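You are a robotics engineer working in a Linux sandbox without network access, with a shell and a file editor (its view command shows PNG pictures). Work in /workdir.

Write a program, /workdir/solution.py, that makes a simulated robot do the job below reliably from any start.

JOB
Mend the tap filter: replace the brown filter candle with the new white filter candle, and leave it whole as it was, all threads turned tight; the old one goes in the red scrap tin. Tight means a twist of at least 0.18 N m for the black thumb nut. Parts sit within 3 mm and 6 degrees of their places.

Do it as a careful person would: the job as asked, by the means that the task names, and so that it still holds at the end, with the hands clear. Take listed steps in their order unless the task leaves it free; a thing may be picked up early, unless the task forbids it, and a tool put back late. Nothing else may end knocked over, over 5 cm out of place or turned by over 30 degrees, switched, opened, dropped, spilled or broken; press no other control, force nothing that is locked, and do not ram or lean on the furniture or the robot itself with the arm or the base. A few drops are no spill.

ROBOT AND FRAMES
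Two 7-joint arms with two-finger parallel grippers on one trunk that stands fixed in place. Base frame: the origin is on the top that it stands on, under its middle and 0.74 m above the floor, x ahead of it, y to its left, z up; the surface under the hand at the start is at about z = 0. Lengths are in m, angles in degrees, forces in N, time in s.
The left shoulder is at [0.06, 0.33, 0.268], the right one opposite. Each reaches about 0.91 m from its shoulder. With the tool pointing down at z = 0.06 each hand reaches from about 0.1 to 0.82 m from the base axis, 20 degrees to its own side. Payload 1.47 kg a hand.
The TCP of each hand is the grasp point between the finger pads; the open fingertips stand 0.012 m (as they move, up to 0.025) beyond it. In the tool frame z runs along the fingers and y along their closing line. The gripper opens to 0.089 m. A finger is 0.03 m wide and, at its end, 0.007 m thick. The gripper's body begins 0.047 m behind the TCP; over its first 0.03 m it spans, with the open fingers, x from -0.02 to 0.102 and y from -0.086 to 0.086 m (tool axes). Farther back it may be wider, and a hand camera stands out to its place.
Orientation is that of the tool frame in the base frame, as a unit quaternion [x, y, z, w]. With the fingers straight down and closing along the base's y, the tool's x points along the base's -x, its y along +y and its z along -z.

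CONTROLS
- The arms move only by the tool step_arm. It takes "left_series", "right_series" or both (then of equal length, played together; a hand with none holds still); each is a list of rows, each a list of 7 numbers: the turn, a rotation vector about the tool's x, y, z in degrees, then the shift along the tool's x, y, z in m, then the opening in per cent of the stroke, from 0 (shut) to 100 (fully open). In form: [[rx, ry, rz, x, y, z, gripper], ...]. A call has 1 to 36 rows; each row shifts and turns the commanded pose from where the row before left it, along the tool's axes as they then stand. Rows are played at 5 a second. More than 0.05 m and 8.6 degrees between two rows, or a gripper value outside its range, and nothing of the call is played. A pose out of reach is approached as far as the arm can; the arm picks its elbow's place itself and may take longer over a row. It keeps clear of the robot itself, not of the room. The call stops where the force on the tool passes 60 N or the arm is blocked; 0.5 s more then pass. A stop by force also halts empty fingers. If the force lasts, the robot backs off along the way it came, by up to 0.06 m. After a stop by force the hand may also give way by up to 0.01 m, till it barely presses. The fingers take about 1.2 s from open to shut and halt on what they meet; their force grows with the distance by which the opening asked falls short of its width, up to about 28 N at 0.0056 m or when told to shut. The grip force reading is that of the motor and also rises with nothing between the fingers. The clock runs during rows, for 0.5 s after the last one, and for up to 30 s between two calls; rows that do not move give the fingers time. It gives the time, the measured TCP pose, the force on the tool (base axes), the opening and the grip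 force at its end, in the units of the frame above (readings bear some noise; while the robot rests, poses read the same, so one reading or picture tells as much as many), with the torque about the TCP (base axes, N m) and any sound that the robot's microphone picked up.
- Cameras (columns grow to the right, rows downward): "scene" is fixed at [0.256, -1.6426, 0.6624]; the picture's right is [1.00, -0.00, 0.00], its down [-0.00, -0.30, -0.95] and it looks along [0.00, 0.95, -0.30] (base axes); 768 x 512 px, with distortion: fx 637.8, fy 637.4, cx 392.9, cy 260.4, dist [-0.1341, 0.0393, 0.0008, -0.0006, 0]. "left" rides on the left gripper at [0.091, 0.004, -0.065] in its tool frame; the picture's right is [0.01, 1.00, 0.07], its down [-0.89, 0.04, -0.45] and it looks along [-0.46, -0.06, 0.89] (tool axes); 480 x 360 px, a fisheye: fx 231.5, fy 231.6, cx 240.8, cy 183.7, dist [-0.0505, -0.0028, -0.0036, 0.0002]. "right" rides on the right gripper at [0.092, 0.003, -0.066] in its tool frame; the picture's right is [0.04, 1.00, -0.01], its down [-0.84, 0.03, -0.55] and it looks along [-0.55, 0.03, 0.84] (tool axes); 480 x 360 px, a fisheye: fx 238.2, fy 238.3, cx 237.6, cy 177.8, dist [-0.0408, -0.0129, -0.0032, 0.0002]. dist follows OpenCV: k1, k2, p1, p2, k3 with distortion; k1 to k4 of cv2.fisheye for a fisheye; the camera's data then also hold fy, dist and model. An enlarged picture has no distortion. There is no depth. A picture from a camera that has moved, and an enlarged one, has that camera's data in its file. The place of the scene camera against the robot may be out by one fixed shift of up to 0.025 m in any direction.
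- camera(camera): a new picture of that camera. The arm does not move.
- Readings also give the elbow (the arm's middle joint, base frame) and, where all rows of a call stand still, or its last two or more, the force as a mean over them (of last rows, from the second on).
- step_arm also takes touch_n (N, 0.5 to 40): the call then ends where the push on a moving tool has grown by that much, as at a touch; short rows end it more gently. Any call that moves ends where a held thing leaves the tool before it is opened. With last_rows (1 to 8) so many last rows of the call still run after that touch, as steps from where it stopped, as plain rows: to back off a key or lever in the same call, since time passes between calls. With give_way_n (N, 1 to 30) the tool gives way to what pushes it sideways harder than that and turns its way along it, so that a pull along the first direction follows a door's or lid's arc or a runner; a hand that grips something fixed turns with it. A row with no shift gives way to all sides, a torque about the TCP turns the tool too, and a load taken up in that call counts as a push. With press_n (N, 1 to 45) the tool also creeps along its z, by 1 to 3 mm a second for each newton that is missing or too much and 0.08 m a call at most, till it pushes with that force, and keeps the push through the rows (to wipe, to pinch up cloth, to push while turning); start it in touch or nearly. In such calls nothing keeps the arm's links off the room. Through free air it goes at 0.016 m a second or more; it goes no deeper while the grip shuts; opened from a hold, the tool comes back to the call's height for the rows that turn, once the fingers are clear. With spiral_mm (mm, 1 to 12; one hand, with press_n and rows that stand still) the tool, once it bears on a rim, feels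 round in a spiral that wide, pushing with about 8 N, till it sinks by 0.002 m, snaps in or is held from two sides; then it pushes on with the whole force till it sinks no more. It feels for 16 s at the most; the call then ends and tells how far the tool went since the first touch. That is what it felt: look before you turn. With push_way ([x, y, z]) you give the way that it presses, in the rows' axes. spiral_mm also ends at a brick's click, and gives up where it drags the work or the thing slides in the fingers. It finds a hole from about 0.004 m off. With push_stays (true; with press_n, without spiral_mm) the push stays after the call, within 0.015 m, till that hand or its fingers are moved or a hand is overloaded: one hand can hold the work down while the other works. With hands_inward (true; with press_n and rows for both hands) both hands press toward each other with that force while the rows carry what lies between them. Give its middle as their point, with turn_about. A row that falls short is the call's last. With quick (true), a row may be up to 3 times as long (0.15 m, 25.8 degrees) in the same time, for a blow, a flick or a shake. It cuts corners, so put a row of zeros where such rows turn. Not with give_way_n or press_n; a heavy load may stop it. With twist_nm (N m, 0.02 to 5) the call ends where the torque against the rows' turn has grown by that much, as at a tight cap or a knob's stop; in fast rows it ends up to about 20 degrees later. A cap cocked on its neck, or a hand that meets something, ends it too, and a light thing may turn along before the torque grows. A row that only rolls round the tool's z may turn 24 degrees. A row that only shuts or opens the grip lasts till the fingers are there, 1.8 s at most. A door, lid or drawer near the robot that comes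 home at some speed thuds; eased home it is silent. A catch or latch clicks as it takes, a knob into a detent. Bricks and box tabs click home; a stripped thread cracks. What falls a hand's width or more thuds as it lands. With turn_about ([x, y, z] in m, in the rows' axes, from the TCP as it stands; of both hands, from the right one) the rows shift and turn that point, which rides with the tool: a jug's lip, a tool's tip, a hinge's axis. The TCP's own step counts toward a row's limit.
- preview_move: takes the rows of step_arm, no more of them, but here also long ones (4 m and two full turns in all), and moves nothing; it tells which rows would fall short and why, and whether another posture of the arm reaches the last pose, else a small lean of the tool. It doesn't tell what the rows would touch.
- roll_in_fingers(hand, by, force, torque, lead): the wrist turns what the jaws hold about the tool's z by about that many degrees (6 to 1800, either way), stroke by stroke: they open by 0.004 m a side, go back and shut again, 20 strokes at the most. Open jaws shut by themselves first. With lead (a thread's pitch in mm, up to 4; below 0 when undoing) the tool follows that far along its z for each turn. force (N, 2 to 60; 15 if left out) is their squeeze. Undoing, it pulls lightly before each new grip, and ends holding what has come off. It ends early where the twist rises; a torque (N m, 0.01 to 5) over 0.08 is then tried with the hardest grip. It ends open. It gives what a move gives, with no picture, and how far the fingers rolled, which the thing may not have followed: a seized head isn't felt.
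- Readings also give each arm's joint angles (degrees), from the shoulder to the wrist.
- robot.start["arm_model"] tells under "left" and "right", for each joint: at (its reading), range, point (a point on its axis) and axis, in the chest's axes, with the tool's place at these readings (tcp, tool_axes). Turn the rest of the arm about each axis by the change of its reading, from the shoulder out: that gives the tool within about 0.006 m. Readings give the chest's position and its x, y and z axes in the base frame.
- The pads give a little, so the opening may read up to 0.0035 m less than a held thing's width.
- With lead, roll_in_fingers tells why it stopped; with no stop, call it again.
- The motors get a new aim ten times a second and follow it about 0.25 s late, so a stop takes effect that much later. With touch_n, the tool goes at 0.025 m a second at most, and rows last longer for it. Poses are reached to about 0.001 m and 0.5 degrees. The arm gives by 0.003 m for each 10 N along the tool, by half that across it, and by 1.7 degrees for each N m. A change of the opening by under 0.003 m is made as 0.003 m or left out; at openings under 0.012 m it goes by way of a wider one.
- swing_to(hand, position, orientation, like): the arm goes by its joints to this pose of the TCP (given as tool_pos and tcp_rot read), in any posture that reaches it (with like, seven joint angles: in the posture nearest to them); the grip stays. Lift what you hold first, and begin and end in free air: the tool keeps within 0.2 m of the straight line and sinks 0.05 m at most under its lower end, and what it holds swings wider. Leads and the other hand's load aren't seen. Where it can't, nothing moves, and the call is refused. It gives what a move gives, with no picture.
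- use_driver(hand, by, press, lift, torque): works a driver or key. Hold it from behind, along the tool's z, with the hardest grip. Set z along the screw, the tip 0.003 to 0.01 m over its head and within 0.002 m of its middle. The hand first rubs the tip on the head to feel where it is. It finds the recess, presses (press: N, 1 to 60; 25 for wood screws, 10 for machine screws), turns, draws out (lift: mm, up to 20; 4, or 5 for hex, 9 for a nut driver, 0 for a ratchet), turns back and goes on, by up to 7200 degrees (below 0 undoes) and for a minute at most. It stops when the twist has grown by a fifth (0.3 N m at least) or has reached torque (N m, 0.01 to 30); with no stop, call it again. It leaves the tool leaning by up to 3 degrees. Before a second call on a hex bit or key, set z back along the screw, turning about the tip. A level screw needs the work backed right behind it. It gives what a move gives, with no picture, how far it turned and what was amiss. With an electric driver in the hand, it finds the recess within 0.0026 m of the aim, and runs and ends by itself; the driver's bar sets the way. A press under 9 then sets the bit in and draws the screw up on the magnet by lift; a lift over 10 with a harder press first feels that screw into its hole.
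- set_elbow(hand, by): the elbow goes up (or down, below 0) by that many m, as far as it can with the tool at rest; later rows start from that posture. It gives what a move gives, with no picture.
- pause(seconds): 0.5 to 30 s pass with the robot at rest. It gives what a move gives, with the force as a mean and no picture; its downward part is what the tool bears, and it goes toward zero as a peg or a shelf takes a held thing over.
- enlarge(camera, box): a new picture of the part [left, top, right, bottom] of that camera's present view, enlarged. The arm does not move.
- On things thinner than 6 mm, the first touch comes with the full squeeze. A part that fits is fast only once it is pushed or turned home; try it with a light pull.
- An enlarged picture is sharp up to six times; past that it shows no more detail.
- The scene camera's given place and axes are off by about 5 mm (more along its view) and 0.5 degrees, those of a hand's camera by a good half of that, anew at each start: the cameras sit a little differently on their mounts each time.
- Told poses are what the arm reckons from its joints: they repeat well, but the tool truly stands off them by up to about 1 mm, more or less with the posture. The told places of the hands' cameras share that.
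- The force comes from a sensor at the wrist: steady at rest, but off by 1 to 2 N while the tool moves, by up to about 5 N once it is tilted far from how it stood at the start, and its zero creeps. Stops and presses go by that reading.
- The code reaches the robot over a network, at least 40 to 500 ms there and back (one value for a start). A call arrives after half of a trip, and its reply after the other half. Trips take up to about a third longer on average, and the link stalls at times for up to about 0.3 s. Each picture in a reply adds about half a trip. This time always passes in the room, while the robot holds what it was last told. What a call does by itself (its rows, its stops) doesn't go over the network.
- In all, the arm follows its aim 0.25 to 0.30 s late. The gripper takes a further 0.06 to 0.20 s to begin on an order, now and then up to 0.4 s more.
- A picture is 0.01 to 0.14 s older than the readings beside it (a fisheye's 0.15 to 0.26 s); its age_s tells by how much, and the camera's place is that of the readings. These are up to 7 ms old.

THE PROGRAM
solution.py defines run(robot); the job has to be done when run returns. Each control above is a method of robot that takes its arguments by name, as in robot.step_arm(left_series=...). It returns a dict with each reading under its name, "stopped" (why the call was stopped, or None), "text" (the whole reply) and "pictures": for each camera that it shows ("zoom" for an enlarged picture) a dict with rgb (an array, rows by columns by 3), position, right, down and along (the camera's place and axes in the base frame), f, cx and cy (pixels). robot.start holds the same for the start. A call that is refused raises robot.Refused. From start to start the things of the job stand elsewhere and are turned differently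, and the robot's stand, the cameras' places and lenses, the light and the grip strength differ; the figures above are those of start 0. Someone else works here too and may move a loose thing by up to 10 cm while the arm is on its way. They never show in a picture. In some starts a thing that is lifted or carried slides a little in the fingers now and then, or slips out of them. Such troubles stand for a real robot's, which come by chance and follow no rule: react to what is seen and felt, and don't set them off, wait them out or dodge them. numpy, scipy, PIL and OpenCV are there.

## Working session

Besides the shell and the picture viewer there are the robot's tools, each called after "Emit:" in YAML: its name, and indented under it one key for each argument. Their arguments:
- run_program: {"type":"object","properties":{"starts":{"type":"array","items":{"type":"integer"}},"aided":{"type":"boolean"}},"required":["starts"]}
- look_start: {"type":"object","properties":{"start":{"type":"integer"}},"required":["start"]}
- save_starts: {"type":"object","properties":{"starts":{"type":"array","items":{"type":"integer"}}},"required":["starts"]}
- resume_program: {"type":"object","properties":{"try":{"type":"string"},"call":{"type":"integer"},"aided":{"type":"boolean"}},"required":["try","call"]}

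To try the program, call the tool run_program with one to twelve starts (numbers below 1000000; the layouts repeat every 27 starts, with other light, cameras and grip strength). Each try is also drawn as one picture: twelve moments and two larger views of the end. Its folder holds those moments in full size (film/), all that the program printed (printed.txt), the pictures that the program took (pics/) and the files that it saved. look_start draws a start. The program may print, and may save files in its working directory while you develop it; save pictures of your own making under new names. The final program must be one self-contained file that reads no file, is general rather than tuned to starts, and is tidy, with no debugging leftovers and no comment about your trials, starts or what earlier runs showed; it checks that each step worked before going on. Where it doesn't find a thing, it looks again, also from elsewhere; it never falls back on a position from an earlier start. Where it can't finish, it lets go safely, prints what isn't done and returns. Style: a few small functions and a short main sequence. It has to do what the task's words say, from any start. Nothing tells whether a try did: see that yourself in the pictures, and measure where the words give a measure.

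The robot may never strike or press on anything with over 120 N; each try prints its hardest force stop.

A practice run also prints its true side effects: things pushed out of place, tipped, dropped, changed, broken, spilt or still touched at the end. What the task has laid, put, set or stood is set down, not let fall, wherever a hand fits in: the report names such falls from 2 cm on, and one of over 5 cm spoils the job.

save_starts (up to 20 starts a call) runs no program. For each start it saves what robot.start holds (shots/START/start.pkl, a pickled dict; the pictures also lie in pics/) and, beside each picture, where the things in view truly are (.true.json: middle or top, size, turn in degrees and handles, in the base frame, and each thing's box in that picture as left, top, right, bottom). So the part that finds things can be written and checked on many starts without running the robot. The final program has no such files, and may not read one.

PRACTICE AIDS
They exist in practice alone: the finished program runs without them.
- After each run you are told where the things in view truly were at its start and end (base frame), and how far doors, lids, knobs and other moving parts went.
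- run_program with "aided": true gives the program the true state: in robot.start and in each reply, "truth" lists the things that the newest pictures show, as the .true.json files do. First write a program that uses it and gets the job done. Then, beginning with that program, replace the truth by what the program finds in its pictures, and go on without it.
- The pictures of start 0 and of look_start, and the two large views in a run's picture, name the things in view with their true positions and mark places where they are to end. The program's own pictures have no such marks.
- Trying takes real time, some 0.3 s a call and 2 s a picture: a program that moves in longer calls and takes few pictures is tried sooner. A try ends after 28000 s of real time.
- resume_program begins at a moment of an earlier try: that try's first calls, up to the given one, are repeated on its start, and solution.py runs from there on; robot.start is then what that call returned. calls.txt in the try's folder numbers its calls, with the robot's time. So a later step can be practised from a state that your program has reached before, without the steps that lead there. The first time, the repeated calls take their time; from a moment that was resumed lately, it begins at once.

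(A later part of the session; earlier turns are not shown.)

Emit:
run_program:
  starts: [1035,1029,1037,1038,1039,1040,1041,1042,1043,1044,1045,1046]
  aided: false

```text
start 1035: the program ran to its end; ended at 607 s after 358 calls; force stops 0; side effects: none; picture: runs/024_start1035/film.png
truly, at the start (base frame, m): blue filter foot middle [0.299, -0.11, 0.076], turned 18.0 degrees; white filter candle middle [0.112, 0.076, 0.047], turned -28.0 degrees; clear filter tube middle [0.299, -0.11, 0.073], turned 18.0 degrees; blue filter lid middle [0.299, -0.11, 0.13], turned 18.0 degrees; black thumb nut middle [0.299, -0.11, 0.152], turned -109.0 degrees; brown filter candle middle [0.299, -0.11, 0.073], turned 18.0 degrees; scrap top [0.479, -0.23, -0.003], turned -60.0 degrees; tap filter leaflet middle [0.508, 0.109, 0.125], turned -34.0 degrees; red scrap tin middle [0.479, -0.23, 0.007], turned -60.0 degrees
truly, at the end (base frame, m): blue filter foot middle [0.299, -0.112, 0.076], turned 18.0 degrees; white filter candle middle [0.298, -0.112, 0.073], turned -62.0 degrees; clear filter tube middle [0.299, -0.111, 0.073], turned -13.0 degrees; blue filter lid middle [0.299, -0.111, 0.13], turned 32.0 degrees; black thumb nut middle [0.299, -0.112, 0.15], turned -94.0 degrees; brown filter candle middle [0.482, -0.231, 0.041], turned -87.0 degrees; scrap top [0.479, -0.23, -0.003], turned -60.0 degrees
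truly, parts that move: brown gift mailer right inner wall turns from 90 (shut) to 0 (open) degrees: 0 at the start, 0 to 0 on the way, 0 at the end; brown gift mailer right outer wall turns from 90 (shut) to 0 (open) degrees: -0 at the start, -0 to -0 on the way, -0 at the end; brown gift mailer left outer wall turns from 90 (shut) to 0 (open) degrees: -0 at the start, -0 to -0 on the way, -0 at the end; brown gift mailer back wall turns from 90 (shut) to 0 (open) degrees: -0 at the start, -0 to -0 on the way, -0 at the end; brown gift mailer lid turns from 90 (shut) to 0 (open) degrees: -0 at the start, -0 to -0 on the way, -0 at the end

start 1029: the program ran to its end; ended at 658 s after 366 calls; force stops 0; side effects: none; picture: runs/024_start1029/film.png
truly, at the start (base frame, m): blue filter foot middle [0.17, -0.036, 0.085], turned -132.0 degrees; white filter candle middle [0.238, 0.215, 0.054], turned -100.0 degrees; clear filter tube middle [0.17, -0.036, 0.081], turned -132.0 degrees; blue filter lid middle [0.17, -0.036, 0.14], turned -132.0 degrees; black thumb nut middle [0.17, -0.036, 0.16], turned -132.0 degrees; brown filter candle middle [0.17, -0.036, 0.081], turned -132.0 degrees; scrap top [0.204, -0.252, 0.003], turned -66.0 degrees; tap filter leaflet middle [0.531, -0.036, 0.131], turned -85.0 degrees; candle board middle [0.219, 0.19, 0.012], turned -79.0 degrees; red scrap tin middle [0.204, -0.252, 0.014], turned -66.0 degrees
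truly, at the end (base frame, m): blue filter foot middle [0.171, -0.037, 0.085], turned -133.0 degrees; white filter candle middle [0.171, -0.036, 0.081], turned -102.0 degrees; clear filter tube middle [0.17, -0.037, 0.081], turned -119.0 degrees; blue filter lid middle [0.17, -0.037, 0.14], turned 166.0 degrees; black thumb nut middle [0.171, -0.037, 0.16], turned -52.0 degrees; brown filter candle middle [0.203, -0.253, 0.048], turned 4.0 degrees; scrap top [0.204, -0.252, 0.003], turned -66.0 degrees; pink wrapped soap middle [0.149, 0.581, 0.009], turned -58.0 degrees; folded red t-shirt middle [0.004, 0.68, 0.009], turned -92.0 degrees
truly, parts that move: brown gift mailer back wall turns from 90 (shut) to 0 (open) degrees: -0 at the start, -0 to -0 on the way, -0 at the end; brown gift mailer left inner wall turns from 90 (shut) to 0 (open) degrees: 0 at the start, 0 to 0 on the way, 0 at the end

start 1037: the program ran to its end; ended at 703 s after 387 calls; force stops 0; side effects: none; picture: runs/024_start1037/film.png
truly, at the start (base frame, m): blue filter foot middle [0.255, -0.049, 0.085], turned -79.0 degrees; white filter candle middle [0.164, 0.148, 0.055], turned -124.0 degrees; clear filter tube middle [0.255, -0.049, 0.082], turned -79.0 degrees; blue filter lid middle [0.255, -0.049, 0.141], turned -79.0 degrees; black thumb nut middle [0.255, -0.049, 0.161], turned -79.0 degrees; brown filter candle middle [0.255, -0.049, 0.082], turned -79.0 degrees; scrap top [0.317, -0.227, 0.002], turned -71.0 degrees; tap filter leaflet middle [0.531, 0.043, 0.131], turned -74.0 degrees; red scrap tin middle [0.317, -0.227, 0.014], turned -71.0 degrees
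truly, at the end (base frame, m): blue filter foot middle [0.256, -0.053, 0.085], turned -82.0 degrees; white filter candle middle [0.257, -0.052, 0.082], turned -126.0 degrees; clear filter tube middle [0.257, -0.053, 0.082], turned 23.0 degrees; blue filter lid middle [0.257, -0.053, 0.141], turned -66.0 degrees; black thumb nut middle [0.256, -0.053, 0.161], turned -126.0 degrees; brown filter candle middle [0.316, -0.229, 0.048], turned -33.0 degrees; scrap top [0.317, -0.227, 0.002], turned -71.0 degrees

start 1038: the program ran to its end; ended at 675 s after 356 calls; force stops 0; side effects: none; picture: runs/024_start1038/film.png
truly, at the start (base frame, m): blue filter foot middle [0.356, 0.079, 0.078], turned -144.0 degrees; white filter candle middle [0.466, 0.277, 0.049], turned -176.0 degrees; clear filter tube middle [0.356, 0.079, 0.075], turned -144.0 degrees; blue filter lid middle [0.356, 0.079, 0.131], turned -144.0 degrees; black thumb nut middle [0.356, 0.079, 0.152], turned -2.0 degrees; brown filter candle middle [0.356, 0.079, 0.075], turned -144.0 degrees; scrap top [0.144, -0.054, -0.001], turned -124.0 degrees; tap filter leaflet middle [0.543, -0.054, 0.128], turned -108.0 degrees; red scrap tin middle [0.144, -0.054, 0.01], turned -124.0 degrees; candle board middle [0.445, 0.297, 0.008], turned -115.0 degrees
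truly, at the end (base frame, m): blue filter foot middle [0.357, 0.079, 0.078], turned -144.0 degrees; white filter candle middle [0.357, 0.079, 0.075], turned 155.0 degrees; clear filter tube middle [0.357, 0.079, 0.075], turned -162.0 degrees; blue filter lid middle [0.357, 0.079, 0.131], turned -160.0 degrees; black thumb nut middle [0.357, 0.079, 0.15], turned 142.0 degrees; brown filter candle middle [0.145, -0.054, 0.043], turned -24.0 degrees; scrap top [0.144, -0.054, -0.001], turned -124.0 degrees; folded red t-shirt middle [0.499, 0.83, 0.005], turned -123.0 degrees

start 1039: the program ran to its end; ended at 685 s after 354 calls; force stops 0; side effects: none; picture: runs/024_start1039/film.png
truly, at the start (base frame, m): blue filter foot middle [0.416, 0.108, 0.087], turned -25.0 degrees; white filter candle middle [0.174, 0.038, 0.056], turned -8.0 degrees; clear filter tube middle [0.416, 0.108, 0.084], turned -25.0 degrees; blue filter lid middle [0.416, 0.108, 0.143], turned -25.0 degrees; black thumb nut middle [0.416, 0.108, 0.166], turned -140.0 degrees; brown filter candle middle [0.416, 0.108, 0.084], turned -25.0 degrees; scrap top [0.653, 0.138, 0.004], turned 25.0 degrees; tap filter leaflet middle [0.386, 0.39, 0.132], turned 11.0 degrees; candle board middle [0.211, 0.064, 0.013], turned 9.0 degrees
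truly, at the end (base frame, m): blue filter foot middle [0.418, 0.111, 0.087], turned -25.0 degrees; white filter candle middle [0.418, 0.111, 0.084], turned 22.0 degrees; clear filter tube middle [0.417, 0.111, 0.084], turned 4.0 degrees; blue filter lid middle [0.417, 0.11, 0.143], turned 49.0 degrees; black thumb nut middle [0.418, 0.111, 0.163], turned 62.0 degrees; brown filter candle middle [0.652, 0.139, 0.05], turned 6.0 degrees; scrap top [0.653, 0.138, 0.004], turned 25.0 degrees; tap filter leaflet middle [0.386, 0.39, 0.132], turned 11.0 degrees
truly, parts that move: brown gift mailer front wall turns from 90 (shut) to 0 (open) degrees: 0 at the start, 0 to 0 on the way, 0 at the end; brown gift mailer right outer wall turns from 90 (shut) to 0 (open) degrees: -0 at the start, -0 to -0 on the way, -0 at the end; brown gift mailer right front ear turns from 90 (shut) to 0 (open) degrees: -0 at the start, -0 to -0 on the way, -0 at the end; brown gift mailer right inner wall turns from 90 (shut) to 0 (open) degrees: 0 at the start, 0 to 0 on the way, 0 at the end

start 1040: the program ran to its end; ended at 823 s after 382 calls; force stops 0; side effects: none; picture: runs/024_start1040/film.png
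truly, at the start (base frame, m): blue filter foot middle [0.362, -0.143, 0.075], turned -56.0 degrees; white filter candle middle [0.203, 0.006, 0.046], turned 24.0 degrees; clear filter tube middle [0.362, -0.143, 0.072], turned -56.0 degrees; blue filter lid middle [0.362, -0.143, 0.128], turned -56.0 degrees; black thumb nut middle [0.362, -0.143, 0.149], turned 60.0 degrees; brown filter candle middle [0.362, -0.143, 0.072], turned -56.0 degrees; scrap top [0.439, -0.345, -0.004], turned -67.0 degrees; tap filter leaflet middle [0.575, 0.025, 0.125], turned -47.0 degrees; red scrap tin middle [0.439, -0.345, 0.007], turned -67.0 degrees
truly, at the end (base frame, m): blue filter foot middle [0.363, -0.144, 0.075], turned -56.0 degrees; white filter candle middle [0.363, -0.144, 0.072], turned -6.0 degrees; clear filter tube middle [0.363, -0.144, 0.072], turned -56.0 degrees; blue filter lid middle [0.363, -0.145, 0.128], turned -72.0 degrees; black thumb nut middle [0.363, -0.144, 0.147], turned 40.0 degrees; brown filter candle middle [0.438, -0.343, 0.04], turned -131.0 degrees; scrap top [0.439, -0.345, -0.004], turned -67.0 degrees
truly, parts that move: brown gift mailer back wall turns from 90 (shut) to 0 (open) degrees: -0 at the start, -0 to -0 on the way, -0 at the end; brown gift mailer right outer wall turns from 90 (shut) to 0 (open) degrees: -0 at the start, -0 to -0 on the way, -0 at the end; brown gift mailer right back ear turns from 90 (shut) to 0 (open) degrees: 0 at the start, 0 to 0 on the way, 0 at the end

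start 1041: the program ran to its end; ended at 762 s after 398 calls; force stops 0; side effects: none; picture: runs/024_start1041/film.png
truly, at the start (base frame, m): blue filter foot middle [0.341, -0.338, 0.085], turned -21.0 degrees; white filter candle middle [0.185, -0.175, 0.055], turned -48.0 degrees; clear filter tube middle [0.341, -0.338, 0.082], turned -21.0 degrees; blue filter lid middle [0.341, -0.338, 0.14], turned -21.0 degrees; black thumb nut middle [0.341, -0.338, 0.161], turned 155.0 degrees; brown filter candle middle [0.341, -0.338, 0.082], turned -21.0 degrees; scrap top [0.564, -0.463, 0.004], turned -82.0 degrees; tap filter leaflet middle [0.564, -0.118, 0.132], turned -48.0 degrees; red scrap tin middle [0.564, -0.463, 0.015], turned -82.0 degrees
truly, at the end (base frame, m): blue filter foot middle [0.341, -0.342, 0.085], turned -23.0 degrees; white filter candle middle [0.34, -0.342, 0.082], turned -80.0 degrees; clear filter tube middle [0.341, -0.342, 0.082], turned 0.0 degrees; blue filter lid middle [0.342, -0.342, 0.14], turned -162.0 degrees; black thumb nut middle [0.341, -0.342, 0.16], turned 115.0 degrees; brown filter candle middle [0.564, -0.463, 0.049], turned 83.0 degrees; scrap top [0.564, -0.463, 0.004], turned -82.0 degrees
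truly, parts that move: brown gift mailer left front ear turns from 90 (shut) to 0 (open) degrees: -0 at the start, -0 to -0 on the way, -0 at the end
Setback: the clear tube left the fingers.

start 1042: the program ran to its end; ended at 692 s after 372 calls; force stops 0; side effects: none; picture: runs/024_start1042/film.png
truly, at the start (base frame, m): blue filter foot middle [0.18, -0.01, 0.078], turned -75.0 degrees; white filter candle middle [0.292, 0.24, 0.048], turned -37.0 degrees; clear filter tube middle [0.18, -0.01, 0.075], turned -75.0 degrees; blue filter lid middle [0.18, -0.01, 0.134], turned -75.0 degrees; black thumb nut middle [0.18, -0.01, 0.156], turned -168.0 degrees; brown filter candle middle [0.18, -0.01, 0.075], turned -75.0 degrees; scrap top [0.279, -0.285, -0.005], turned -68.0 degrees; candle board middle [0.296, 0.192, 0.004], turned -73.0 degrees; red scrap tin middle [0.279, -0.285, 0.006], turned -68.0 degrees; tap filter leaflet middle [0.587, -0.04, 0.123], turned -102.0 degrees
truly, at the end (base frame, m): blue filter foot middle [0.18, -0.012, 0.078], turned -76.0 degrees; white filter candle middle [0.181, -0.012, 0.075], turned -83.0 degrees; clear filter tube middle [0.181, -0.012, 0.075], turned -76.0 degrees; blue filter lid middle [0.181, -0.012, 0.134], turned -167.0 degrees; black thumb nut middle [0.18, -0.012, 0.155], turned 84.0 degrees; brown filter candle middle [0.281, -0.286, 0.041], turned 91.0 degrees; scrap top [0.279, -0.285, -0.005], turned -68.0 degrees; pink wrapped soap middle [0.284, 0.574, 0.02], turned -113.0 degrees; folded red t-shirt middle [0.074, 0.694, 0.001], turned -93.0 degrees
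truly, parts that move: brown gift mailer front wall turns from 90 (shut) to 0 (open) degrees: 0 at the start, 0 to 0 on the way, 0 at the end; brown gift mailer right front ear turns from 90 (shut) to 0 (open) degrees: -0 at the start, -0 to -0 on the way, -0 at the end; brown gift mailer left front ear turns from 90 (shut) to 0 (open) degrees: -0 at the start, -0 to -0 on the way, -0 at the end; brown gift mailer back wall turns from 90 (shut) to 0 (open) degrees: -0 at the start, -0 to -0 on the way, -0 at the end

start 1043: the program ran to its end; ended at 600 s after 354 calls; force stops 0; side effects: none; picture: runs/024_start1043/film.png
truly, at the start (base frame, m): blue filter foot middle [0.408, -0.125, 0.079], turned -68.0 degrees; white filter candle middle [0.188, -0.014, 0.049], turned 28.0 degrees; clear filter tube middle [0.408, -0.125, 0.076], turned -68.0 degrees; blue filter lid middle [0.408, -0.125, 0.134], turned -68.0 degrees; black thumb nut middle [0.408, -0.125, 0.156], turned 170.0 degrees; brown filter candle middle [0.408, -0.125, 0.076], turned -68.0 degrees; scrap top [0.484, -0.362, -0.002], turned -52.0 degrees; tap filter leaflet middle [0.579, 0.033, 0.126], turned -36.0 degrees; candle board middle [0.191, -0.05, 0.006], turned -89.0 degrees
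truly, at the end (base frame, m): blue filter foot middle [0.409, -0.126, 0.079], turned -68.0 degrees; white filter candle middle [0.409, -0.127, 0.076], turned 14.0 degrees; clear filter tube middle [0.409, -0.127, 0.076], turned -68.0 degrees; blue filter lid middle [0.41, -0.127, 0.133], turned -58.0 degrees; black thumb nut middle [0.409, -0.126, 0.153], turned -66.0 degrees; brown filter candle middle [0.485, -0.363, 0.043], turned 141.0 degrees; scrap top [0.485, -0.363, -0.002], turned -52.0 degrees
truly, parts that move: brown gift mailer right wall top turns from 90 (shut) to 0 (open) degrees: 0 at the start, 0 to 0 on the way, 0 at the end; brown gift mailer back wall turns from 90 (shut) to 0 (open) degrees: -0 at the start, -0 to -0 on the way, -0 at the end; brown gift mailer right inner wall turns from 90 (shut) to 0 (open) degrees: 0 at the start, 0 to 0 on the way, 0 at the end; brown gift mailer lid turns from 90 (shut) to 0 (open) degrees: -0 at the start, -0 to -0 on the way, -0 at the end; brown gift mailer right outer wall turns from 90 (shut) to 0 (open) degrees: -0 at the start, -0 to -0 on the way, -0 at the end; brown gift mailer tuck flap turns from 90 (shut) to 0 (open) degrees: -0 at the start, -0 to -0 on the way, -0 at the end

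start 1044: the program ran to its end; ended at 796 s after 428 calls; force stops 0; side effects: none; picture: runs/024_start1044/film.png
truly, at the start (base frame, m): blue filter foot middle [0.178, 0.047, 0.08], turned -127.0 degrees; white filter candle middle [0.309, 0.254, 0.05], turned -139.0 degrees; clear filter tube middle [0.178, 0.047, 0.076], turned -127.0 degrees; blue filter lid middle [0.178, 0.047, 0.134], turned -127.0 degrees; black thumb nut middle [0.178, 0.047, 0.156], turned 119.0 degrees; brown filter candle middle [0.178, 0.047, 0.076], turned -127.0 degrees; scrap top [0.205, -0.185, -0.001], turned -106.0 degrees; tap filter leaflet middle [0.527, 0.016, 0.127], turned -108.0 degrees; red scrap tin middle [0.205, -0.185, 0.011], turned -106.0 degrees; candle board middle [0.273, 0.284, 0.007], turned -107.0 degrees
truly, at the end (base frame, m): blue filter foot middle [0.178, 0.048, 0.08], turned -126.0 degrees; white filter candle middle [0.178, 0.048, 0.076], turned 158.0 degrees; clear filter tube middle [0.178, 0.048, 0.076], turned 19.0 degrees; blue filter lid middle [0.178, 0.049, 0.134], turned 156.0 degrees; black thumb nut middle [0.178, 0.048, 0.154], turned -4.0 degrees; brown filter candle middle [0.203, -0.186, 0.044], turned 17.0 degrees; scrap top [0.205, -0.185, -0.001], turned -106.0 degrees; pink wrapped soap middle [0.326, 0.722, 0.005], turned -79.0 degrees
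truly, parts that move: brown gift mailer right outer wall turns from 90 (shut) to 0 (open) degrees: -0 at the start, -0 to -0 on the way, -0 at the end; brown gift mailer right inner wall turns from 90 (shut) to 0 (open) degrees: 0 at the start, 0 to 0 on the way, 0 at the end
Setback: the brown candle left the fingers.

start 1045: the program ran to its end; ended at 1003 s after 496 calls; force stops 0; side effects: none; picture: runs/024_start1045/film.png
truly, at the start (base frame, m): blue filter foot middle [0.311, -0.273, 0.077], turned -37.0 degrees; white filter candle middle [0.168, -0.028, 0.047], turned 17.0 degrees; clear filter tube middle [0.311, -0.273, 0.074], turned -37.0 degrees; blue filter lid middle [0.311, -0.273, 0.132], turned -37.0 degrees; black thumb nut middle [0.311, -0.273, 0.155], turned 152.0 degrees; brown filter candle middle [0.311, -0.273, 0.074], turned -37.0 degrees; scrap top [0.534, -0.394, -0.006], turned -10.0 degrees; tap filter leaflet middle [0.564, 0.007, 0.123], turned -50.0 degrees; red scrap tin middle [0.534, -0.394, 0.005], turned -10.0 degrees
truly, at the end (base frame, m): blue filter foot middle [0.31, -0.281, 0.077], turned -41.0 degrees; white filter candle middle [0.31, -0.281, 0.074], turned -19.0 degrees; clear filter tube middle [0.311, -0.282, 0.074], turned -18.0 degrees; blue filter lid middle [0.311, -0.282, 0.132], turned -9.0 degrees; black thumb nut middle [0.31, -0.281, 0.153], turned 135.0 degrees; brown filter candle middle [0.535, -0.393, 0.04], turned -37.0 degrees; scrap top [0.534, -0.394, -0.006], turned -10.0 degrees
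Setback: the clear tube left the fingers.
Setback: the lid left the fingers.
Setback: the lid left the fingers.

start 1046: the program ran to its end; ended at 856 s after 388 calls; force stops 0; side effects: none; picture: runs/024_start1046/film.png
truly, at the start (base frame, m): blue filter foot middle [0.191, 0.047, 0.077], turned -77.0 degrees; white filter candle middle [0.209, 0.212, 0.047], turned 84.0 degrees; clear filter tube middle [0.191, 0.047, 0.074], turned -77.0 degrees; blue filter lid middle [0.191, 0.047, 0.131], turned -77.0 degrees; black thumb nut middle [0.191, 0.047, 0.153], turned -41.0 degrees; brown filter candle middle [0.191, 0.047, 0.074], turned -77.0 degrees; scrap top [0.259, -0.18, -0.003], turned -132.0 degrees; tap filter leaflet middle [0.511, -0.04, 0.125], turned -94.0 degrees; red scrap tin middle [0.259, -0.18, 0.008], turned -132.0 degrees; candle board middle [0.26, 0.201, 0.005], turned -138.0 degrees
truly, at the end (base frame, m): blue filter foot middle [0.191, 0.049, 0.077], turned -76.0 degrees; white filter candle middle [0.191, 0.049, 0.074], turned 85.0 degrees; clear filter tube middle [0.191, 0.049, 0.073], turned 134.0 degrees; blue filter lid middle [0.191, 0.049, 0.131], turned 78.0 degrees; black thumb nut middle [0.191, 0.049, 0.151], turned -36.0 degrees; brown filter candle middle [0.26, -0.18, 0.041], turned 14.0 degrees; scrap top [0.259, -0.18, -0.003], turned -132.0 degrees; pink wrapped soap middle [0.276, 0.682, 0.002], turned -102.0 degrees
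truly, parts that move: brown gift mailer right outer wall turns from 90 (shut) to 0 (open) degrees: 0 at the start, 0 to 0 on the way, 0 at the end
```

```bash
cd /workdir && cp solution.py final_024.py && cp -r src src_024
```

```text
(no output)
```

View /workdir/runs/024_start1045/film.png

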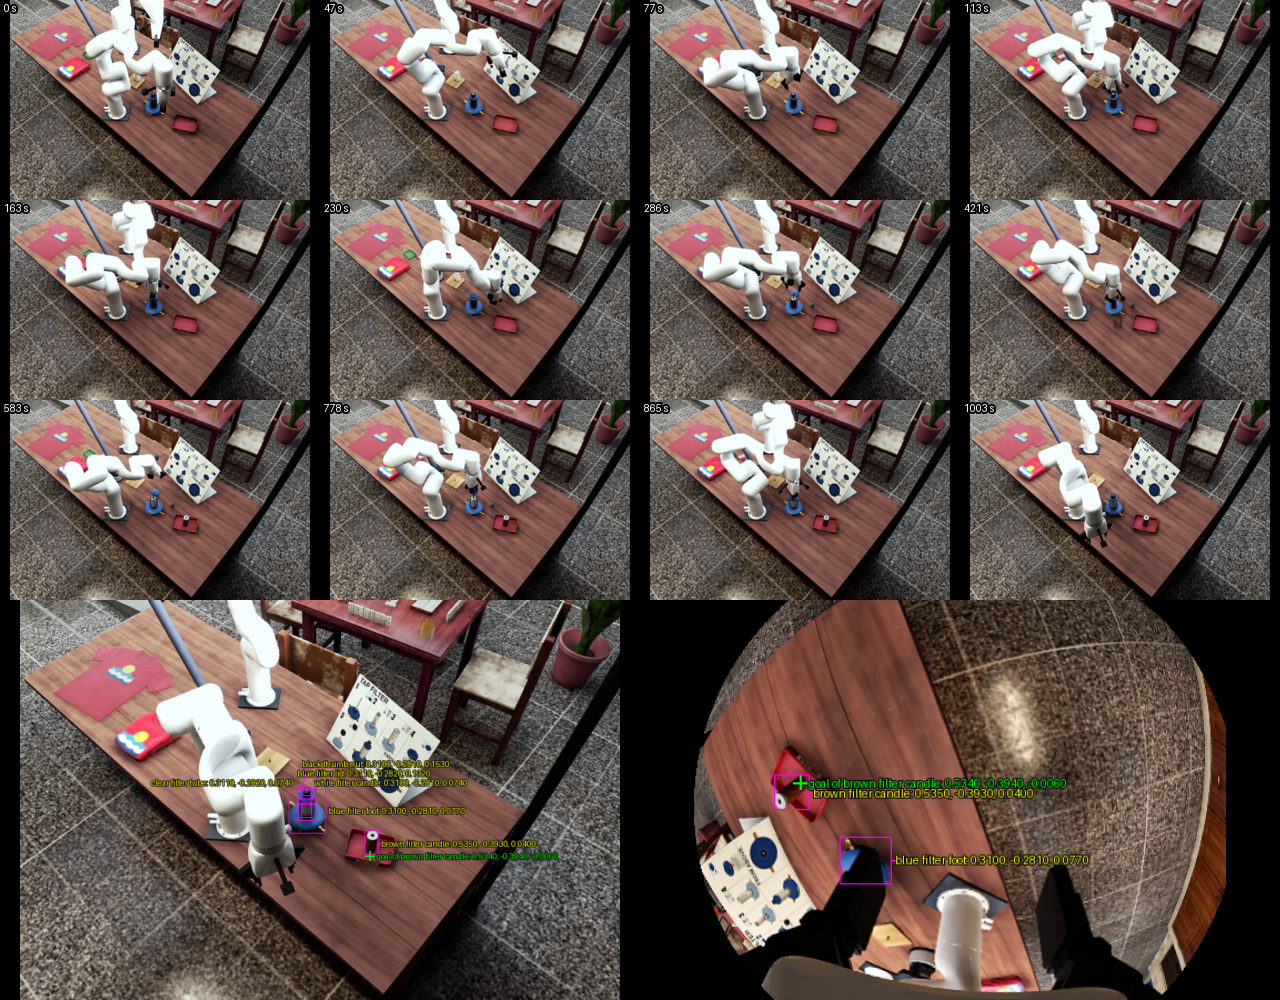

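Emit:
run_program:
  starts: [1047,1048,1049,1050,1051,1052,1053,1054,1055,1056,1057,1058]
  aided: false

```text
start 1047: the program ran to its end; ended at 821 s after 409 calls; force stops 0; side effects: none; picture: runs/025_start1047/film.png
truly, at the start (base frame, m): blue filter foot middle [0.238, -0.287, 0.082], turned -79.0 degrees; white filter candle middle [0.115, -0.02, 0.053], turned -19.0 degrees; clear filter tube middle [0.238, -0.287, 0.079], turned -79.0 degrees; blue filter lid middle [0.238, -0.287, 0.135], turned -79.0 degrees; black thumb nut middle [0.238, -0.287, 0.155], turned -79.0 degrees; brown filter candle middle [0.238, -0.287, 0.079], turned -79.0 degrees; scrap top [0.382, -0.43, 0.003], turned -45.0 degrees; tap filter leaflet middle [0.562, -0.1, 0.132], turned -57.0 degrees; red scrap tin middle [0.382, -0.43, 0.014], turned -45.0 degrees; candle board middle [0.163, -0.037, 0.012], turned -33.0 degrees
truly, at the end (base frame, m): blue filter foot middle [0.235, -0.289, 0.082], turned -80.0 degrees; white filter candle middle [0.235, -0.288, 0.079], turned 15.0 degrees; clear filter tube middle [0.235, -0.289, 0.079], turned -156.0 degrees; blue filter lid middle [0.235, -0.289, 0.135], turned -6.0 degrees; black thumb nut middle [0.235, -0.289, 0.155], turned 131.0 degrees; brown filter candle middle [0.382, -0.433, 0.047], turned -155.0 degrees; scrap top [0.382, -0.43, 0.003], turned -45.0 degrees
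truly, parts that move: brown gift mailer front wall turns from 90 (shut) to 0 (open) degrees: 0 at the start, 0 to 0 on the way, 0 at the end
Setback: the lid left the fingers.
Setback: the white candle did not go down to its seat.

start 1048: the program ran to its end; ended at 713 s after 353 calls; force stops 0; side effects: none; picture: runs/025_start1048/film.png
truly, at the start (base frame, m): blue filter foot middle [0.351, -0.252, 0.085], turned -38.0 degrees; white filter candle middle [0.212, -0.093, 0.054], turned -29.0 degrees; clear filter tube middle [0.351, -0.252, 0.082], turned -38.0 degrees; blue filter lid middle [0.351, -0.252, 0.142], turned -38.0 degrees; black thumb nut middle [0.351, -0.252, 0.163], turned 41.0 degrees; brown filter candle middle [0.351, -0.252, 0.082], turned -38.0 degrees; scrap top [0.411, -0.52, 0.001], turned -54.0 degrees; tap filter leaflet middle [0.567, -0.123, 0.13], turned -48.0 degrees; candle board middle [0.174, -0.083, 0.01], turned -50.0 degrees; red scrap tin middle [0.411, -0.52, 0.013], turned -54.0 degrees
truly, at the end (base frame, m): blue filter foot middle [0.35, -0.261, 0.085], turned -42.0 degrees; white filter candle middle [0.351, -0.26, 0.082], turned -80.0 degrees; clear filter tube middle [0.35, -0.26, 0.082], turned -27.0 degrees; blue filter lid middle [0.349, -0.26, 0.142], turned -64.0 degrees; black thumb nut middle [0.35, -0.261, 0.162], turned 16.0 degrees; brown filter candle middle [0.41, -0.521, 0.048], turned 17.0 degrees; scrap top [0.411, -0.52, 0.001], turned -54.0 degrees; red scrap tin middle [0.411, -0.52, 0.013], turned -54.0 degrees
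truly, parts that move: brown gift mailer back wall turns from 90 (shut) to 0 (open) degrees: -0 at the start, -0 to -0 on the way, -0 at the end; brown gift mailer right inner wall turns from 90 (shut) to 0 (open) degrees: 0 at the start, 0 to 0 on the way, 0 at the end; brown gift mailer right outer wall turns from 90 (shut) to 0 (open) degrees: -0 at the start, -0 to -0 on the way, -0 at the end; brown gift mailer left back ear turns from 90 (shut) to 0 (open) degrees: 0 at the start, 0 to 0 on the way, 0 at the end

start 1049: the program ran to its end; ended at 888 s after 414 calls; force stops 0; side effects: none; picture: runs/025_start1049/film.png
truly, at the start (base frame, m): blue filter foot middle [0.379, 0.086, 0.087], turned -11.0 degrees; white filter candle middle [0.196, 0.049, 0.056], turned 60.0 degrees; clear filter tube middle [0.379, 0.086, 0.083], turned -11.0 degrees; blue filter lid middle [0.379, 0.086, 0.142], turned -11.0 degrees; black thumb nut middle [0.379, 0.086, 0.163], turned 130.0 degrees; brown filter candle middle [0.379, 0.086, 0.083], turned -11.0 degrees; scrap top [0.667, 0.013, 0.004], turned 7.0 degrees; tap filter leaflet middle [0.359, 0.359, 0.132], turned 4.0 degrees; candle board middle [0.159, 0.018, 0.013], turned 26.0 degrees
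truly, at the end (base frame, m): blue filter foot middle [0.384, 0.092, 0.087], turned -12.0 degrees; white filter candle middle [0.384, 0.092, 0.083], turned 102.0 degrees; clear filter tube middle [0.385, 0.092, 0.083], turned -26.0 degrees; blue filter lid middle [0.385, 0.092, 0.142], turned -74.0 degrees; black thumb nut middle [0.384, 0.092, 0.162], turned 33.0 degrees; brown filter candle middle [0.668, 0.014, 0.05], turned 102.0 degrees; scrap top [0.667, 0.013, 0.004], turned 7.0 degrees
truly, parts that move: brown gift mailer back wall turns from 90 (shut) to 0 (open) degrees: -0 at the start, -0 to -0 on the way, -0 at the end; brown gift mailer left lid wing turns from 90 (shut) to 0 (open) degrees: 0 at the start, 0 to 0 on the way, 0 at the end
Setback: the clear tube is not where it was.

start 1050: the program ran to its end; ended at 655 s after 344 calls; force stops 0; side effects: none; picture: runs/025_start1050/film.png
truly, at the start (base frame, m): blue filter foot middle [0.27, -0.257, 0.084], turned 5.0 degrees; white filter candle middle [0.191, -0.029, 0.054], turned 112.0 degrees; clear filter tube middle [0.27, -0.257, 0.081], turned 5.0 degrees; blue filter lid middle [0.27, -0.257, 0.14], turned 5.0 degrees; black thumb nut middle [0.27, -0.257, 0.16], turned 5.0 degrees; brown filter candle middle [0.27, -0.257, 0.081], turned 5.0 degrees; scrap top [0.435, -0.445, 0.002], turned -48.0 degrees; tap filter leaflet middle [0.504, -0.01, 0.13], turned -52.0 degrees; red scrap tin middle [0.435, -0.445, 0.013], turned -48.0 degrees; candle board middle [0.212, -0.021, 0.011], turned -84.0 degrees
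truly, at the end (base frame, m): blue filter foot middle [0.27, -0.257, 0.084], turned 4.0 degrees; white filter candle middle [0.271, -0.257, 0.081], turned 67.0 degrees; clear filter tube middle [0.271, -0.257, 0.081], turned 19.0 degrees; blue filter lid middle [0.271, -0.257, 0.14], turned -100.0 degrees; black thumb nut middle [0.27, -0.257, 0.16], turned 86.0 degrees; brown filter candle middle [0.435, -0.445, 0.048], turned 110.0 degrees; scrap top [0.435, -0.445, 0.002], turned -48.0 degrees
truly, parts that move: brown gift mailer right outer wall turns from 90 (shut) to 0 (open) degrees: -0 at the start, -0 to -0 on the way, -0 at the end

start 1051: the program ran to its end; ended at 654 s after 359 calls; force stops 0; side effects: none; picture: runs/025_start1051/film.png
truly, at the start (base frame, m): blue filter foot middle [0.494, -0.03, 0.081], turned 40.0 degrees; white filter candle middle [0.282, -0.05, 0.051], turned -61.0 degrees; clear filter tube middle [0.494, -0.03, 0.077], turned 40.0 degrees; blue filter lid middle [0.494, -0.03, 0.134], turned 40.0 degrees; black thumb nut middle [0.494, -0.03, 0.154], turned -134.0 degrees; brown filter candle middle [0.494, -0.03, 0.077], turned 40.0 degrees; scrap top [0.722, 0.038, 0.002], turned 12.0 degrees; candle board middle [0.231, -0.042, 0.01], turned 2.0 degrees; tap filter leaflet middle [0.436, 0.366, 0.13], turned 9.0 degrees
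truly, at the end (base frame, m): blue filter foot middle [0.497, -0.031, 0.081], turned 40.0 degrees; white filter candle middle [0.497, -0.031, 0.077], turned -79.0 degrees; clear filter tube middle [0.497, -0.031, 0.077], turned 24.0 degrees; blue filter lid middle [0.497, -0.03, 0.134], turned 158.0 degrees; black thumb nut middle [0.497, -0.031, 0.153], turned -157.0 degrees; brown filter candle middle [0.723, 0.037, 0.046], turned 41.0 degrees; scrap top [0.722, 0.038, 0.002], turned 12.0 degrees
truly, parts that move: brown gift mailer right outer wall turns from 90 (shut) to 0 (open) degrees: -0 at the start, -0 to -0 on the way, -0 at the end; brown gift mailer left outer wall turns from 90 (shut) to 0 (open) degrees: -0 at the start, -0 to -0 on the way, -0 at the end; brown gift mailer left wall top turns from 90 (shut) to 0 (open) degrees: 0 at the start, 0 to 0 on the way, 0 at the end; brown gift mailer left inner wall turns from 90 (shut) to 0 (open) degrees: 0 at the start, 0 to 0 on the way, 0 at the end

start 1052: the program ran to its end; ended at 749 s after 394 calls; force stops 0; side effects: none; picture: runs/025_start1052/film.png
truly, at the start (base frame, m): blue filter foot middle [0.344, -0.178, 0.084], turned 0.0 degrees; white filter candle middle [0.235, -0.027, 0.054], turned 97.0 degrees; clear filter tube middle [0.344, -0.178, 0.08], turned 0.0 degrees; blue filter lid middle [0.344, -0.178, 0.139], turned 0.0 degrees; black thumb nut middle [0.344, -0.178, 0.161], turned -124.0 degrees; brown filter candle middle [0.344, -0.178, 0.08], turned 0.0 degrees; scrap top [0.523, -0.323, 0.002], turned -12.0 degrees; candle board middle [0.19, -0.015, 0.011], turned -53.0 degrees; tap filter leaflet middle [0.573, 0.097, 0.131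], turned -43.0 degrees; red scrap tin middle [0.523, -0.323, 0.012], turned -12.0 degrees
truly, at the end (base frame, m): blue filter foot middle [0.345, -0.178, 0.084], turned 0.0 degrees; white filter candle middle [0.346, -0.179, 0.08], turned 67.0 degrees; clear filter tube middle [0.345, -0.179, 0.08], turned 64.0 degrees; blue filter lid middle [0.345, -0.179, 0.138], turned 16.0 degrees; black thumb nut middle [0.345, -0.178, 0.159], turned 164.0 degrees; brown filter candle middle [0.524, -0.323, 0.047], turned 1.0 degrees; scrap top [0.523, -0.323, 0.002], turned -12.0 degrees
Setback: the clear tube is not where it was.

start 1053: the program ran to its end; ended at 925 s after 447 calls; force stops 0; side effects: none; picture: runs/025_start1053/film.png
truly, at the start (base frame, m): blue filter foot middle [0.282, -0.153, 0.089], turned -46.0 degrees; white filter candle middle [0.141, 0.051, 0.058], turned -46.0 degrees; clear filter tube middle [0.282, -0.153, 0.086], turned -46.0 degrees; blue filter lid middle [0.282, -0.153, 0.147], turned -46.0 degrees; black thumb nut middle [0.282, -0.153, 0.169], turned -44.0 degrees; brown filter candle middle [0.282, -0.153, 0.086], turned -46.0 degrees; scrap top [0.405, -0.312, 0.004], turned -52.0 degrees; tap filter leaflet middle [0.502, 0.04, 0.133], turned -60.0 degrees; red scrap tin middle [0.405, -0.312, 0.014], turned -52.0 degrees
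truly, at the end (base frame, m): blue filter foot middle [0.282, -0.155, 0.089], turned -47.0 degrees; white filter candle middle [0.282, -0.155, 0.086], turned -78.0 degrees; clear filter tube middle [0.282, -0.155, 0.086], turned -47.0 degrees; blue filter lid middle [0.283, -0.156, 0.147], turned -47.0 degrees; black thumb nut middle [0.282, -0.155, 0.168], turned -17.0 degrees; brown filter candle middle [0.407, -0.313, 0.051], turned -104.0 degrees; scrap top [0.405, -0.312, 0.004], turned -52.0 degrees
truly, parts that move: brown gift mailer right outer wall turns from 90 (shut) to 0 (open) degrees: -0 at the start, -0 to -0 on the way, -0 at the end; brown gift mailer front wall turns from 90 (shut) to 0 (open) degrees: 0 at the start, 0 to 0 on the way, 0 at the end; brown gift mailer right wall top turns from 90 (shut) to 0 (open) degrees: 0 at the start, 0 to 0 on the way, 0 at the end; brown gift mailer right inner wall turns from 90 (shut) to 0 (open) degrees: 0 at the start, 0 to 0 on the way, 0 at the end; brown gift mailer lid turns from 90 (shut) to 0 (open) degrees: -0 at the start, -0 to -0 on the way, -0 at the end
Setback: the lid is not where it was.

start 1054: the program ran to its end; ended at 633 s after 362 calls; force stops 0; side effects: none; picture: runs/025_start1054/film.png
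truly, at the start (base frame, m): blue filter foot middle [0.293, -0.035, 0.074], turned -111.0 degrees; white filter candle middle [0.295, 0.269, 0.045], turned -171.0 degrees; clear filter tube middle [0.293, -0.035, 0.071], turned -111.0 degrees; blue filter lid middle [0.293, -0.035, 0.127], turned -111.0 degrees; black thumb nut middle [0.293, -0.035, 0.146], turned -111.0 degrees; brown filter candle middle [0.293, -0.035, 0.071], turned -111.0 degrees; scrap top [0.308, -0.267, -0.004], turned -76.0 degrees; candle board middle [0.314, 0.246, 0.004], turned -66.0 degrees; tap filter leaflet middle [0.595, -0.05, 0.125], turned -85.0 degrees; red scrap tin middle [0.308, -0.267, 0.007], turned -76.0 degrees
truly, at the end (base frame, m): blue filter foot middle [0.3, -0.036, 0.074], turned -115.0 degrees; white filter candle middle [0.3, -0.036, 0.071], turned 169.0 degrees; clear filter tube middle [0.3, -0.036, 0.071], turned -129.0 degrees; blue filter lid middle [0.3, -0.036, 0.127], turned -70.0 degrees; black thumb nut middle [0.3, -0.036, 0.146], turned -137.0 degrees; brown filter candle middle [0.308, -0.268, 0.04], turned -126.0 degrees; scrap top [0.308, -0.267, -0.004], turned -76.0 degrees; pink wrapped soap middle [0.27, 0.609, 0.01], turned -75.0 degrees; folded red t-shirt middle [0.078, 0.705, 0.002], turned -91.0 degrees
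truly, parts that move: brown gift mailer front wall turns from 90 (shut) to 0 (open) degrees: 0 at the start, 0 to 0 on the way, 0 at the end

start 1055: the program ran to its end; ended at 681 s after 351 calls; force stops 0; side effects: none; picture: runs/025_start1055/film.png
truly, at the start (base frame, m): blue filter foot middle [0.25, -0.084, 0.083], turned -152.0 degrees; white filter candle middle [0.168, 0.149, 0.054], turned -161.0 degrees; clear filter tube middle [0.25, -0.084, 0.08], turned -152.0 degrees; blue filter lid middle [0.25, -0.084, 0.138], turned -152.0 degrees; black thumb nut middle [0.25, -0.084, 0.157], turned -152.0 degrees; brown filter candle middle [0.25, -0.084, 0.08], turned -152.0 degrees; scrap top [0.218, -0.306, 0.003], turned -82.0 degrees; tap filter leaflet middle [0.493, -0.106, 0.131], turned -89.0 degrees; red scrap tin middle [0.218, -0.306, 0.015], turned -82.0 degrees
truly, at the end (base frame, m): blue filter foot middle [0.251, -0.086, 0.083], turned -153.0 degrees; white filter candle middle [0.25, -0.086, 0.08], turned -177.0 degrees; clear filter tube middle [0.251, -0.086, 0.08], turned -155.0 degrees; blue filter lid middle [0.251, -0.086, 0.137], turned -155.0 degrees; black thumb nut middle [0.251, -0.086, 0.157], turned -120.0 degrees; brown filter candle middle [0.218, -0.31, 0.048], turned -153.0 degrees; scrap top [0.218, -0.306, 0.003], turned -82.0 degrees; pink wrapped soap middle [0.089, 0.572, 0.017], turned 97.0 degrees
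truly, parts that move: brown gift mailer back wall turns from 90 (shut) to 0 (open) degrees: -0 at the start, -0 to -0 on the way, -0 at the end; brown gift mailer left back ear turns from 90 (shut) to 0 (open) degrees: 0 at the start, 0 to 0 on the way, 0 at the end; brown gift mailer left outer wall turns from 90 (shut) to 0 (open) degrees: -0 at the start, -0 to -0 on the way, -0 at the end; brown gift mailer lid turns from 90 (shut) to 0 (open) degrees: -0 at the start, -0 to -0 on the way, -0 at the end; brown gift mailer left inner wall turns from 90 (shut) to 0 (open) degrees: 0 at the start, 0 to 0 on the way, 0 at the end; brown gift mailer right lid wing turns from 90 (shut) to 0 (open) degrees: 0 at the start, 0 to 0 on the way, 0 at the end

start 1056: the program ran to its end; ended at 912 s after 432 calls; force stops 0; side effects: none; picture: runs/025_start1056/film.png
truly, at the start (base frame, m): blue filter foot middle [0.17, -0.035, 0.085], turned -132.0 degrees; white filter candle middle [0.238, 0.215, 0.054], turned -100.0 degrees; clear filter tube middle [0.17, -0.035, 0.081], turned -132.0 degrees; blue filter lid middle [0.17, -0.035, 0.14], turned -132.0 degrees; black thumb nut middle [0.17, -0.035, 0.16], turned -132.0 degrees; brown filter candle middle [0.17, -0.035, 0.081], turned -132.0 degrees; scrap top [0.204, -0.252, 0.003], turned -66.0 degrees; tap filter leaflet middle [0.531, -0.035, 0.131], turned -85.0 degrees; red scrap tin middle [0.204, -0.252, 0.014], turned -66.0 degrees
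truly, at the end (base frame, m): blue filter foot middle [0.171, -0.036, 0.085], turned -133.0 degrees; white filter candle middle [0.171, -0.037, 0.081], turned -117.0 degrees; clear filter tube middle [0.171, -0.036, 0.081], turned -61.0 degrees; blue filter lid middle [0.171, -0.036, 0.14], turned -89.0 degrees; black thumb nut middle [0.171, -0.036, 0.16], turned -30.0 degrees; brown filter candle middle [0.205, -0.253, 0.048], turned -131.0 degrees; scrap top [0.204, -0.252, 0.003], turned -66.0 degrees; folded red t-shirt middle [0.004, 0.68, 0.009], turned -92.0 degrees
truly, parts that move: brown gift mailer back wall turns from 90 (shut) to 0 (open) degrees: -0 at the start, -0 to -0 on the way, -0 at the end
Setback: the thumb nut left the fingers.

start 1057: the program ran to its end; ended at 736 s after 407 calls; force stops 0; side effects: none; picture: runs/025_start1057/film.png
truly, at the start (base frame, m): blue filter foot middle [0.386, -0.273, 0.08], turned -39.0 degrees; white filter candle middle [0.235, -0.096, 0.049], turned -12.0 degrees; clear filter tube middle [0.386, -0.273, 0.076], turned -39.0 degrees; blue filter lid middle [0.386, -0.273, 0.136], turned -39.0 degrees; black thumb nut middle [0.386, -0.273, 0.159], turned -161.0 degrees; brown filter candle middle [0.386, -0.273, 0.076], turned -39.0 degrees; scrap top [0.495, -0.43, -0.005], turned -45.0 degrees; tap filter leaflet middle [0.588, -0.078, 0.124], turned -65.0 degrees; red scrap tin middle [0.495, -0.43, 0.005], turned -45.0 degrees; candle board middle [0.269, -0.077, 0.004], turned -62.0 degrees
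truly, at the end (base frame, m): blue filter foot middle [0.383, -0.282, 0.08], turned -46.0 degrees; white filter candle middle [0.382, -0.282, 0.076], turned -52.0 degrees; clear filter tube middle [0.383, -0.282, 0.076], turned -34.0 degrees; blue filter lid middle [0.383, -0.282, 0.136], turned -22.0 degrees; black thumb nut middle [0.383, -0.282, 0.157], turned 134.0 degrees; brown filter candle middle [0.495, -0.43, 0.042], turned -39.0 degrees; scrap top [0.495, -0.43, -0.005], turned -45.0 degrees
Setback: the clear tube left the fingers.

start 1058: the program ran to its end; ended at 614 s after 342 calls; force stops 0; side effects: none; picture: runs/025_start1058/film.png
truly, at the start (base frame, m): blue filter foot middle [0.308, -0.107, 0.083], turned -16.0 degrees; white filter candle middle [0.158, 0.082, 0.053], turned 28.0 degrees; clear filter tube middle [0.308, -0.107, 0.08], turned -16.0 degrees; blue filter lid middle [0.308, -0.107, 0.136], turned -16.0 degrees; black thumb nut middle [0.308, -0.107, 0.157], turned 175.0 degrees; brown filter candle middle [0.308, -0.107, 0.08], turned -16.0 degrees; scrap top [0.375, -0.329, 0.003], turned -64.0 degrees; tap filter leaflet middle [0.543, 0.015, 0.132], turned -56.0 degrees; red scrap tin middle [0.375, -0.329, 0.015], turned -64.0 degrees
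truly, at the end (base frame, m): blue filter foot middle [0.308, -0.107, 0.083], turned -16.0 degrees; white filter candle middle [0.308, -0.107, 0.08], turned -1.0 degrees; clear filter tube middle [0.309, -0.107, 0.079], turned -76.0 degrees; blue filter lid middle [0.308, -0.108, 0.136], turned -47.0 degrees; black thumb nut middle [0.308, -0.107, 0.156], turned -160.0 degrees; brown filter candle middle [0.375, -0.33, 0.047], turned 31.0 degrees; scrap top [0.375, -0.329, 0.003], turned -64.0 degrees
```

```bash
cd /workdir && cmp solution.py runs/025_start1058/solution.py && echo "same file as last run"; grep -nE "open\(|pickle|truth|imwrite|DEV" solution.py; wc -l solution.py
```

```text
same file as last run
1320 solution.py
```

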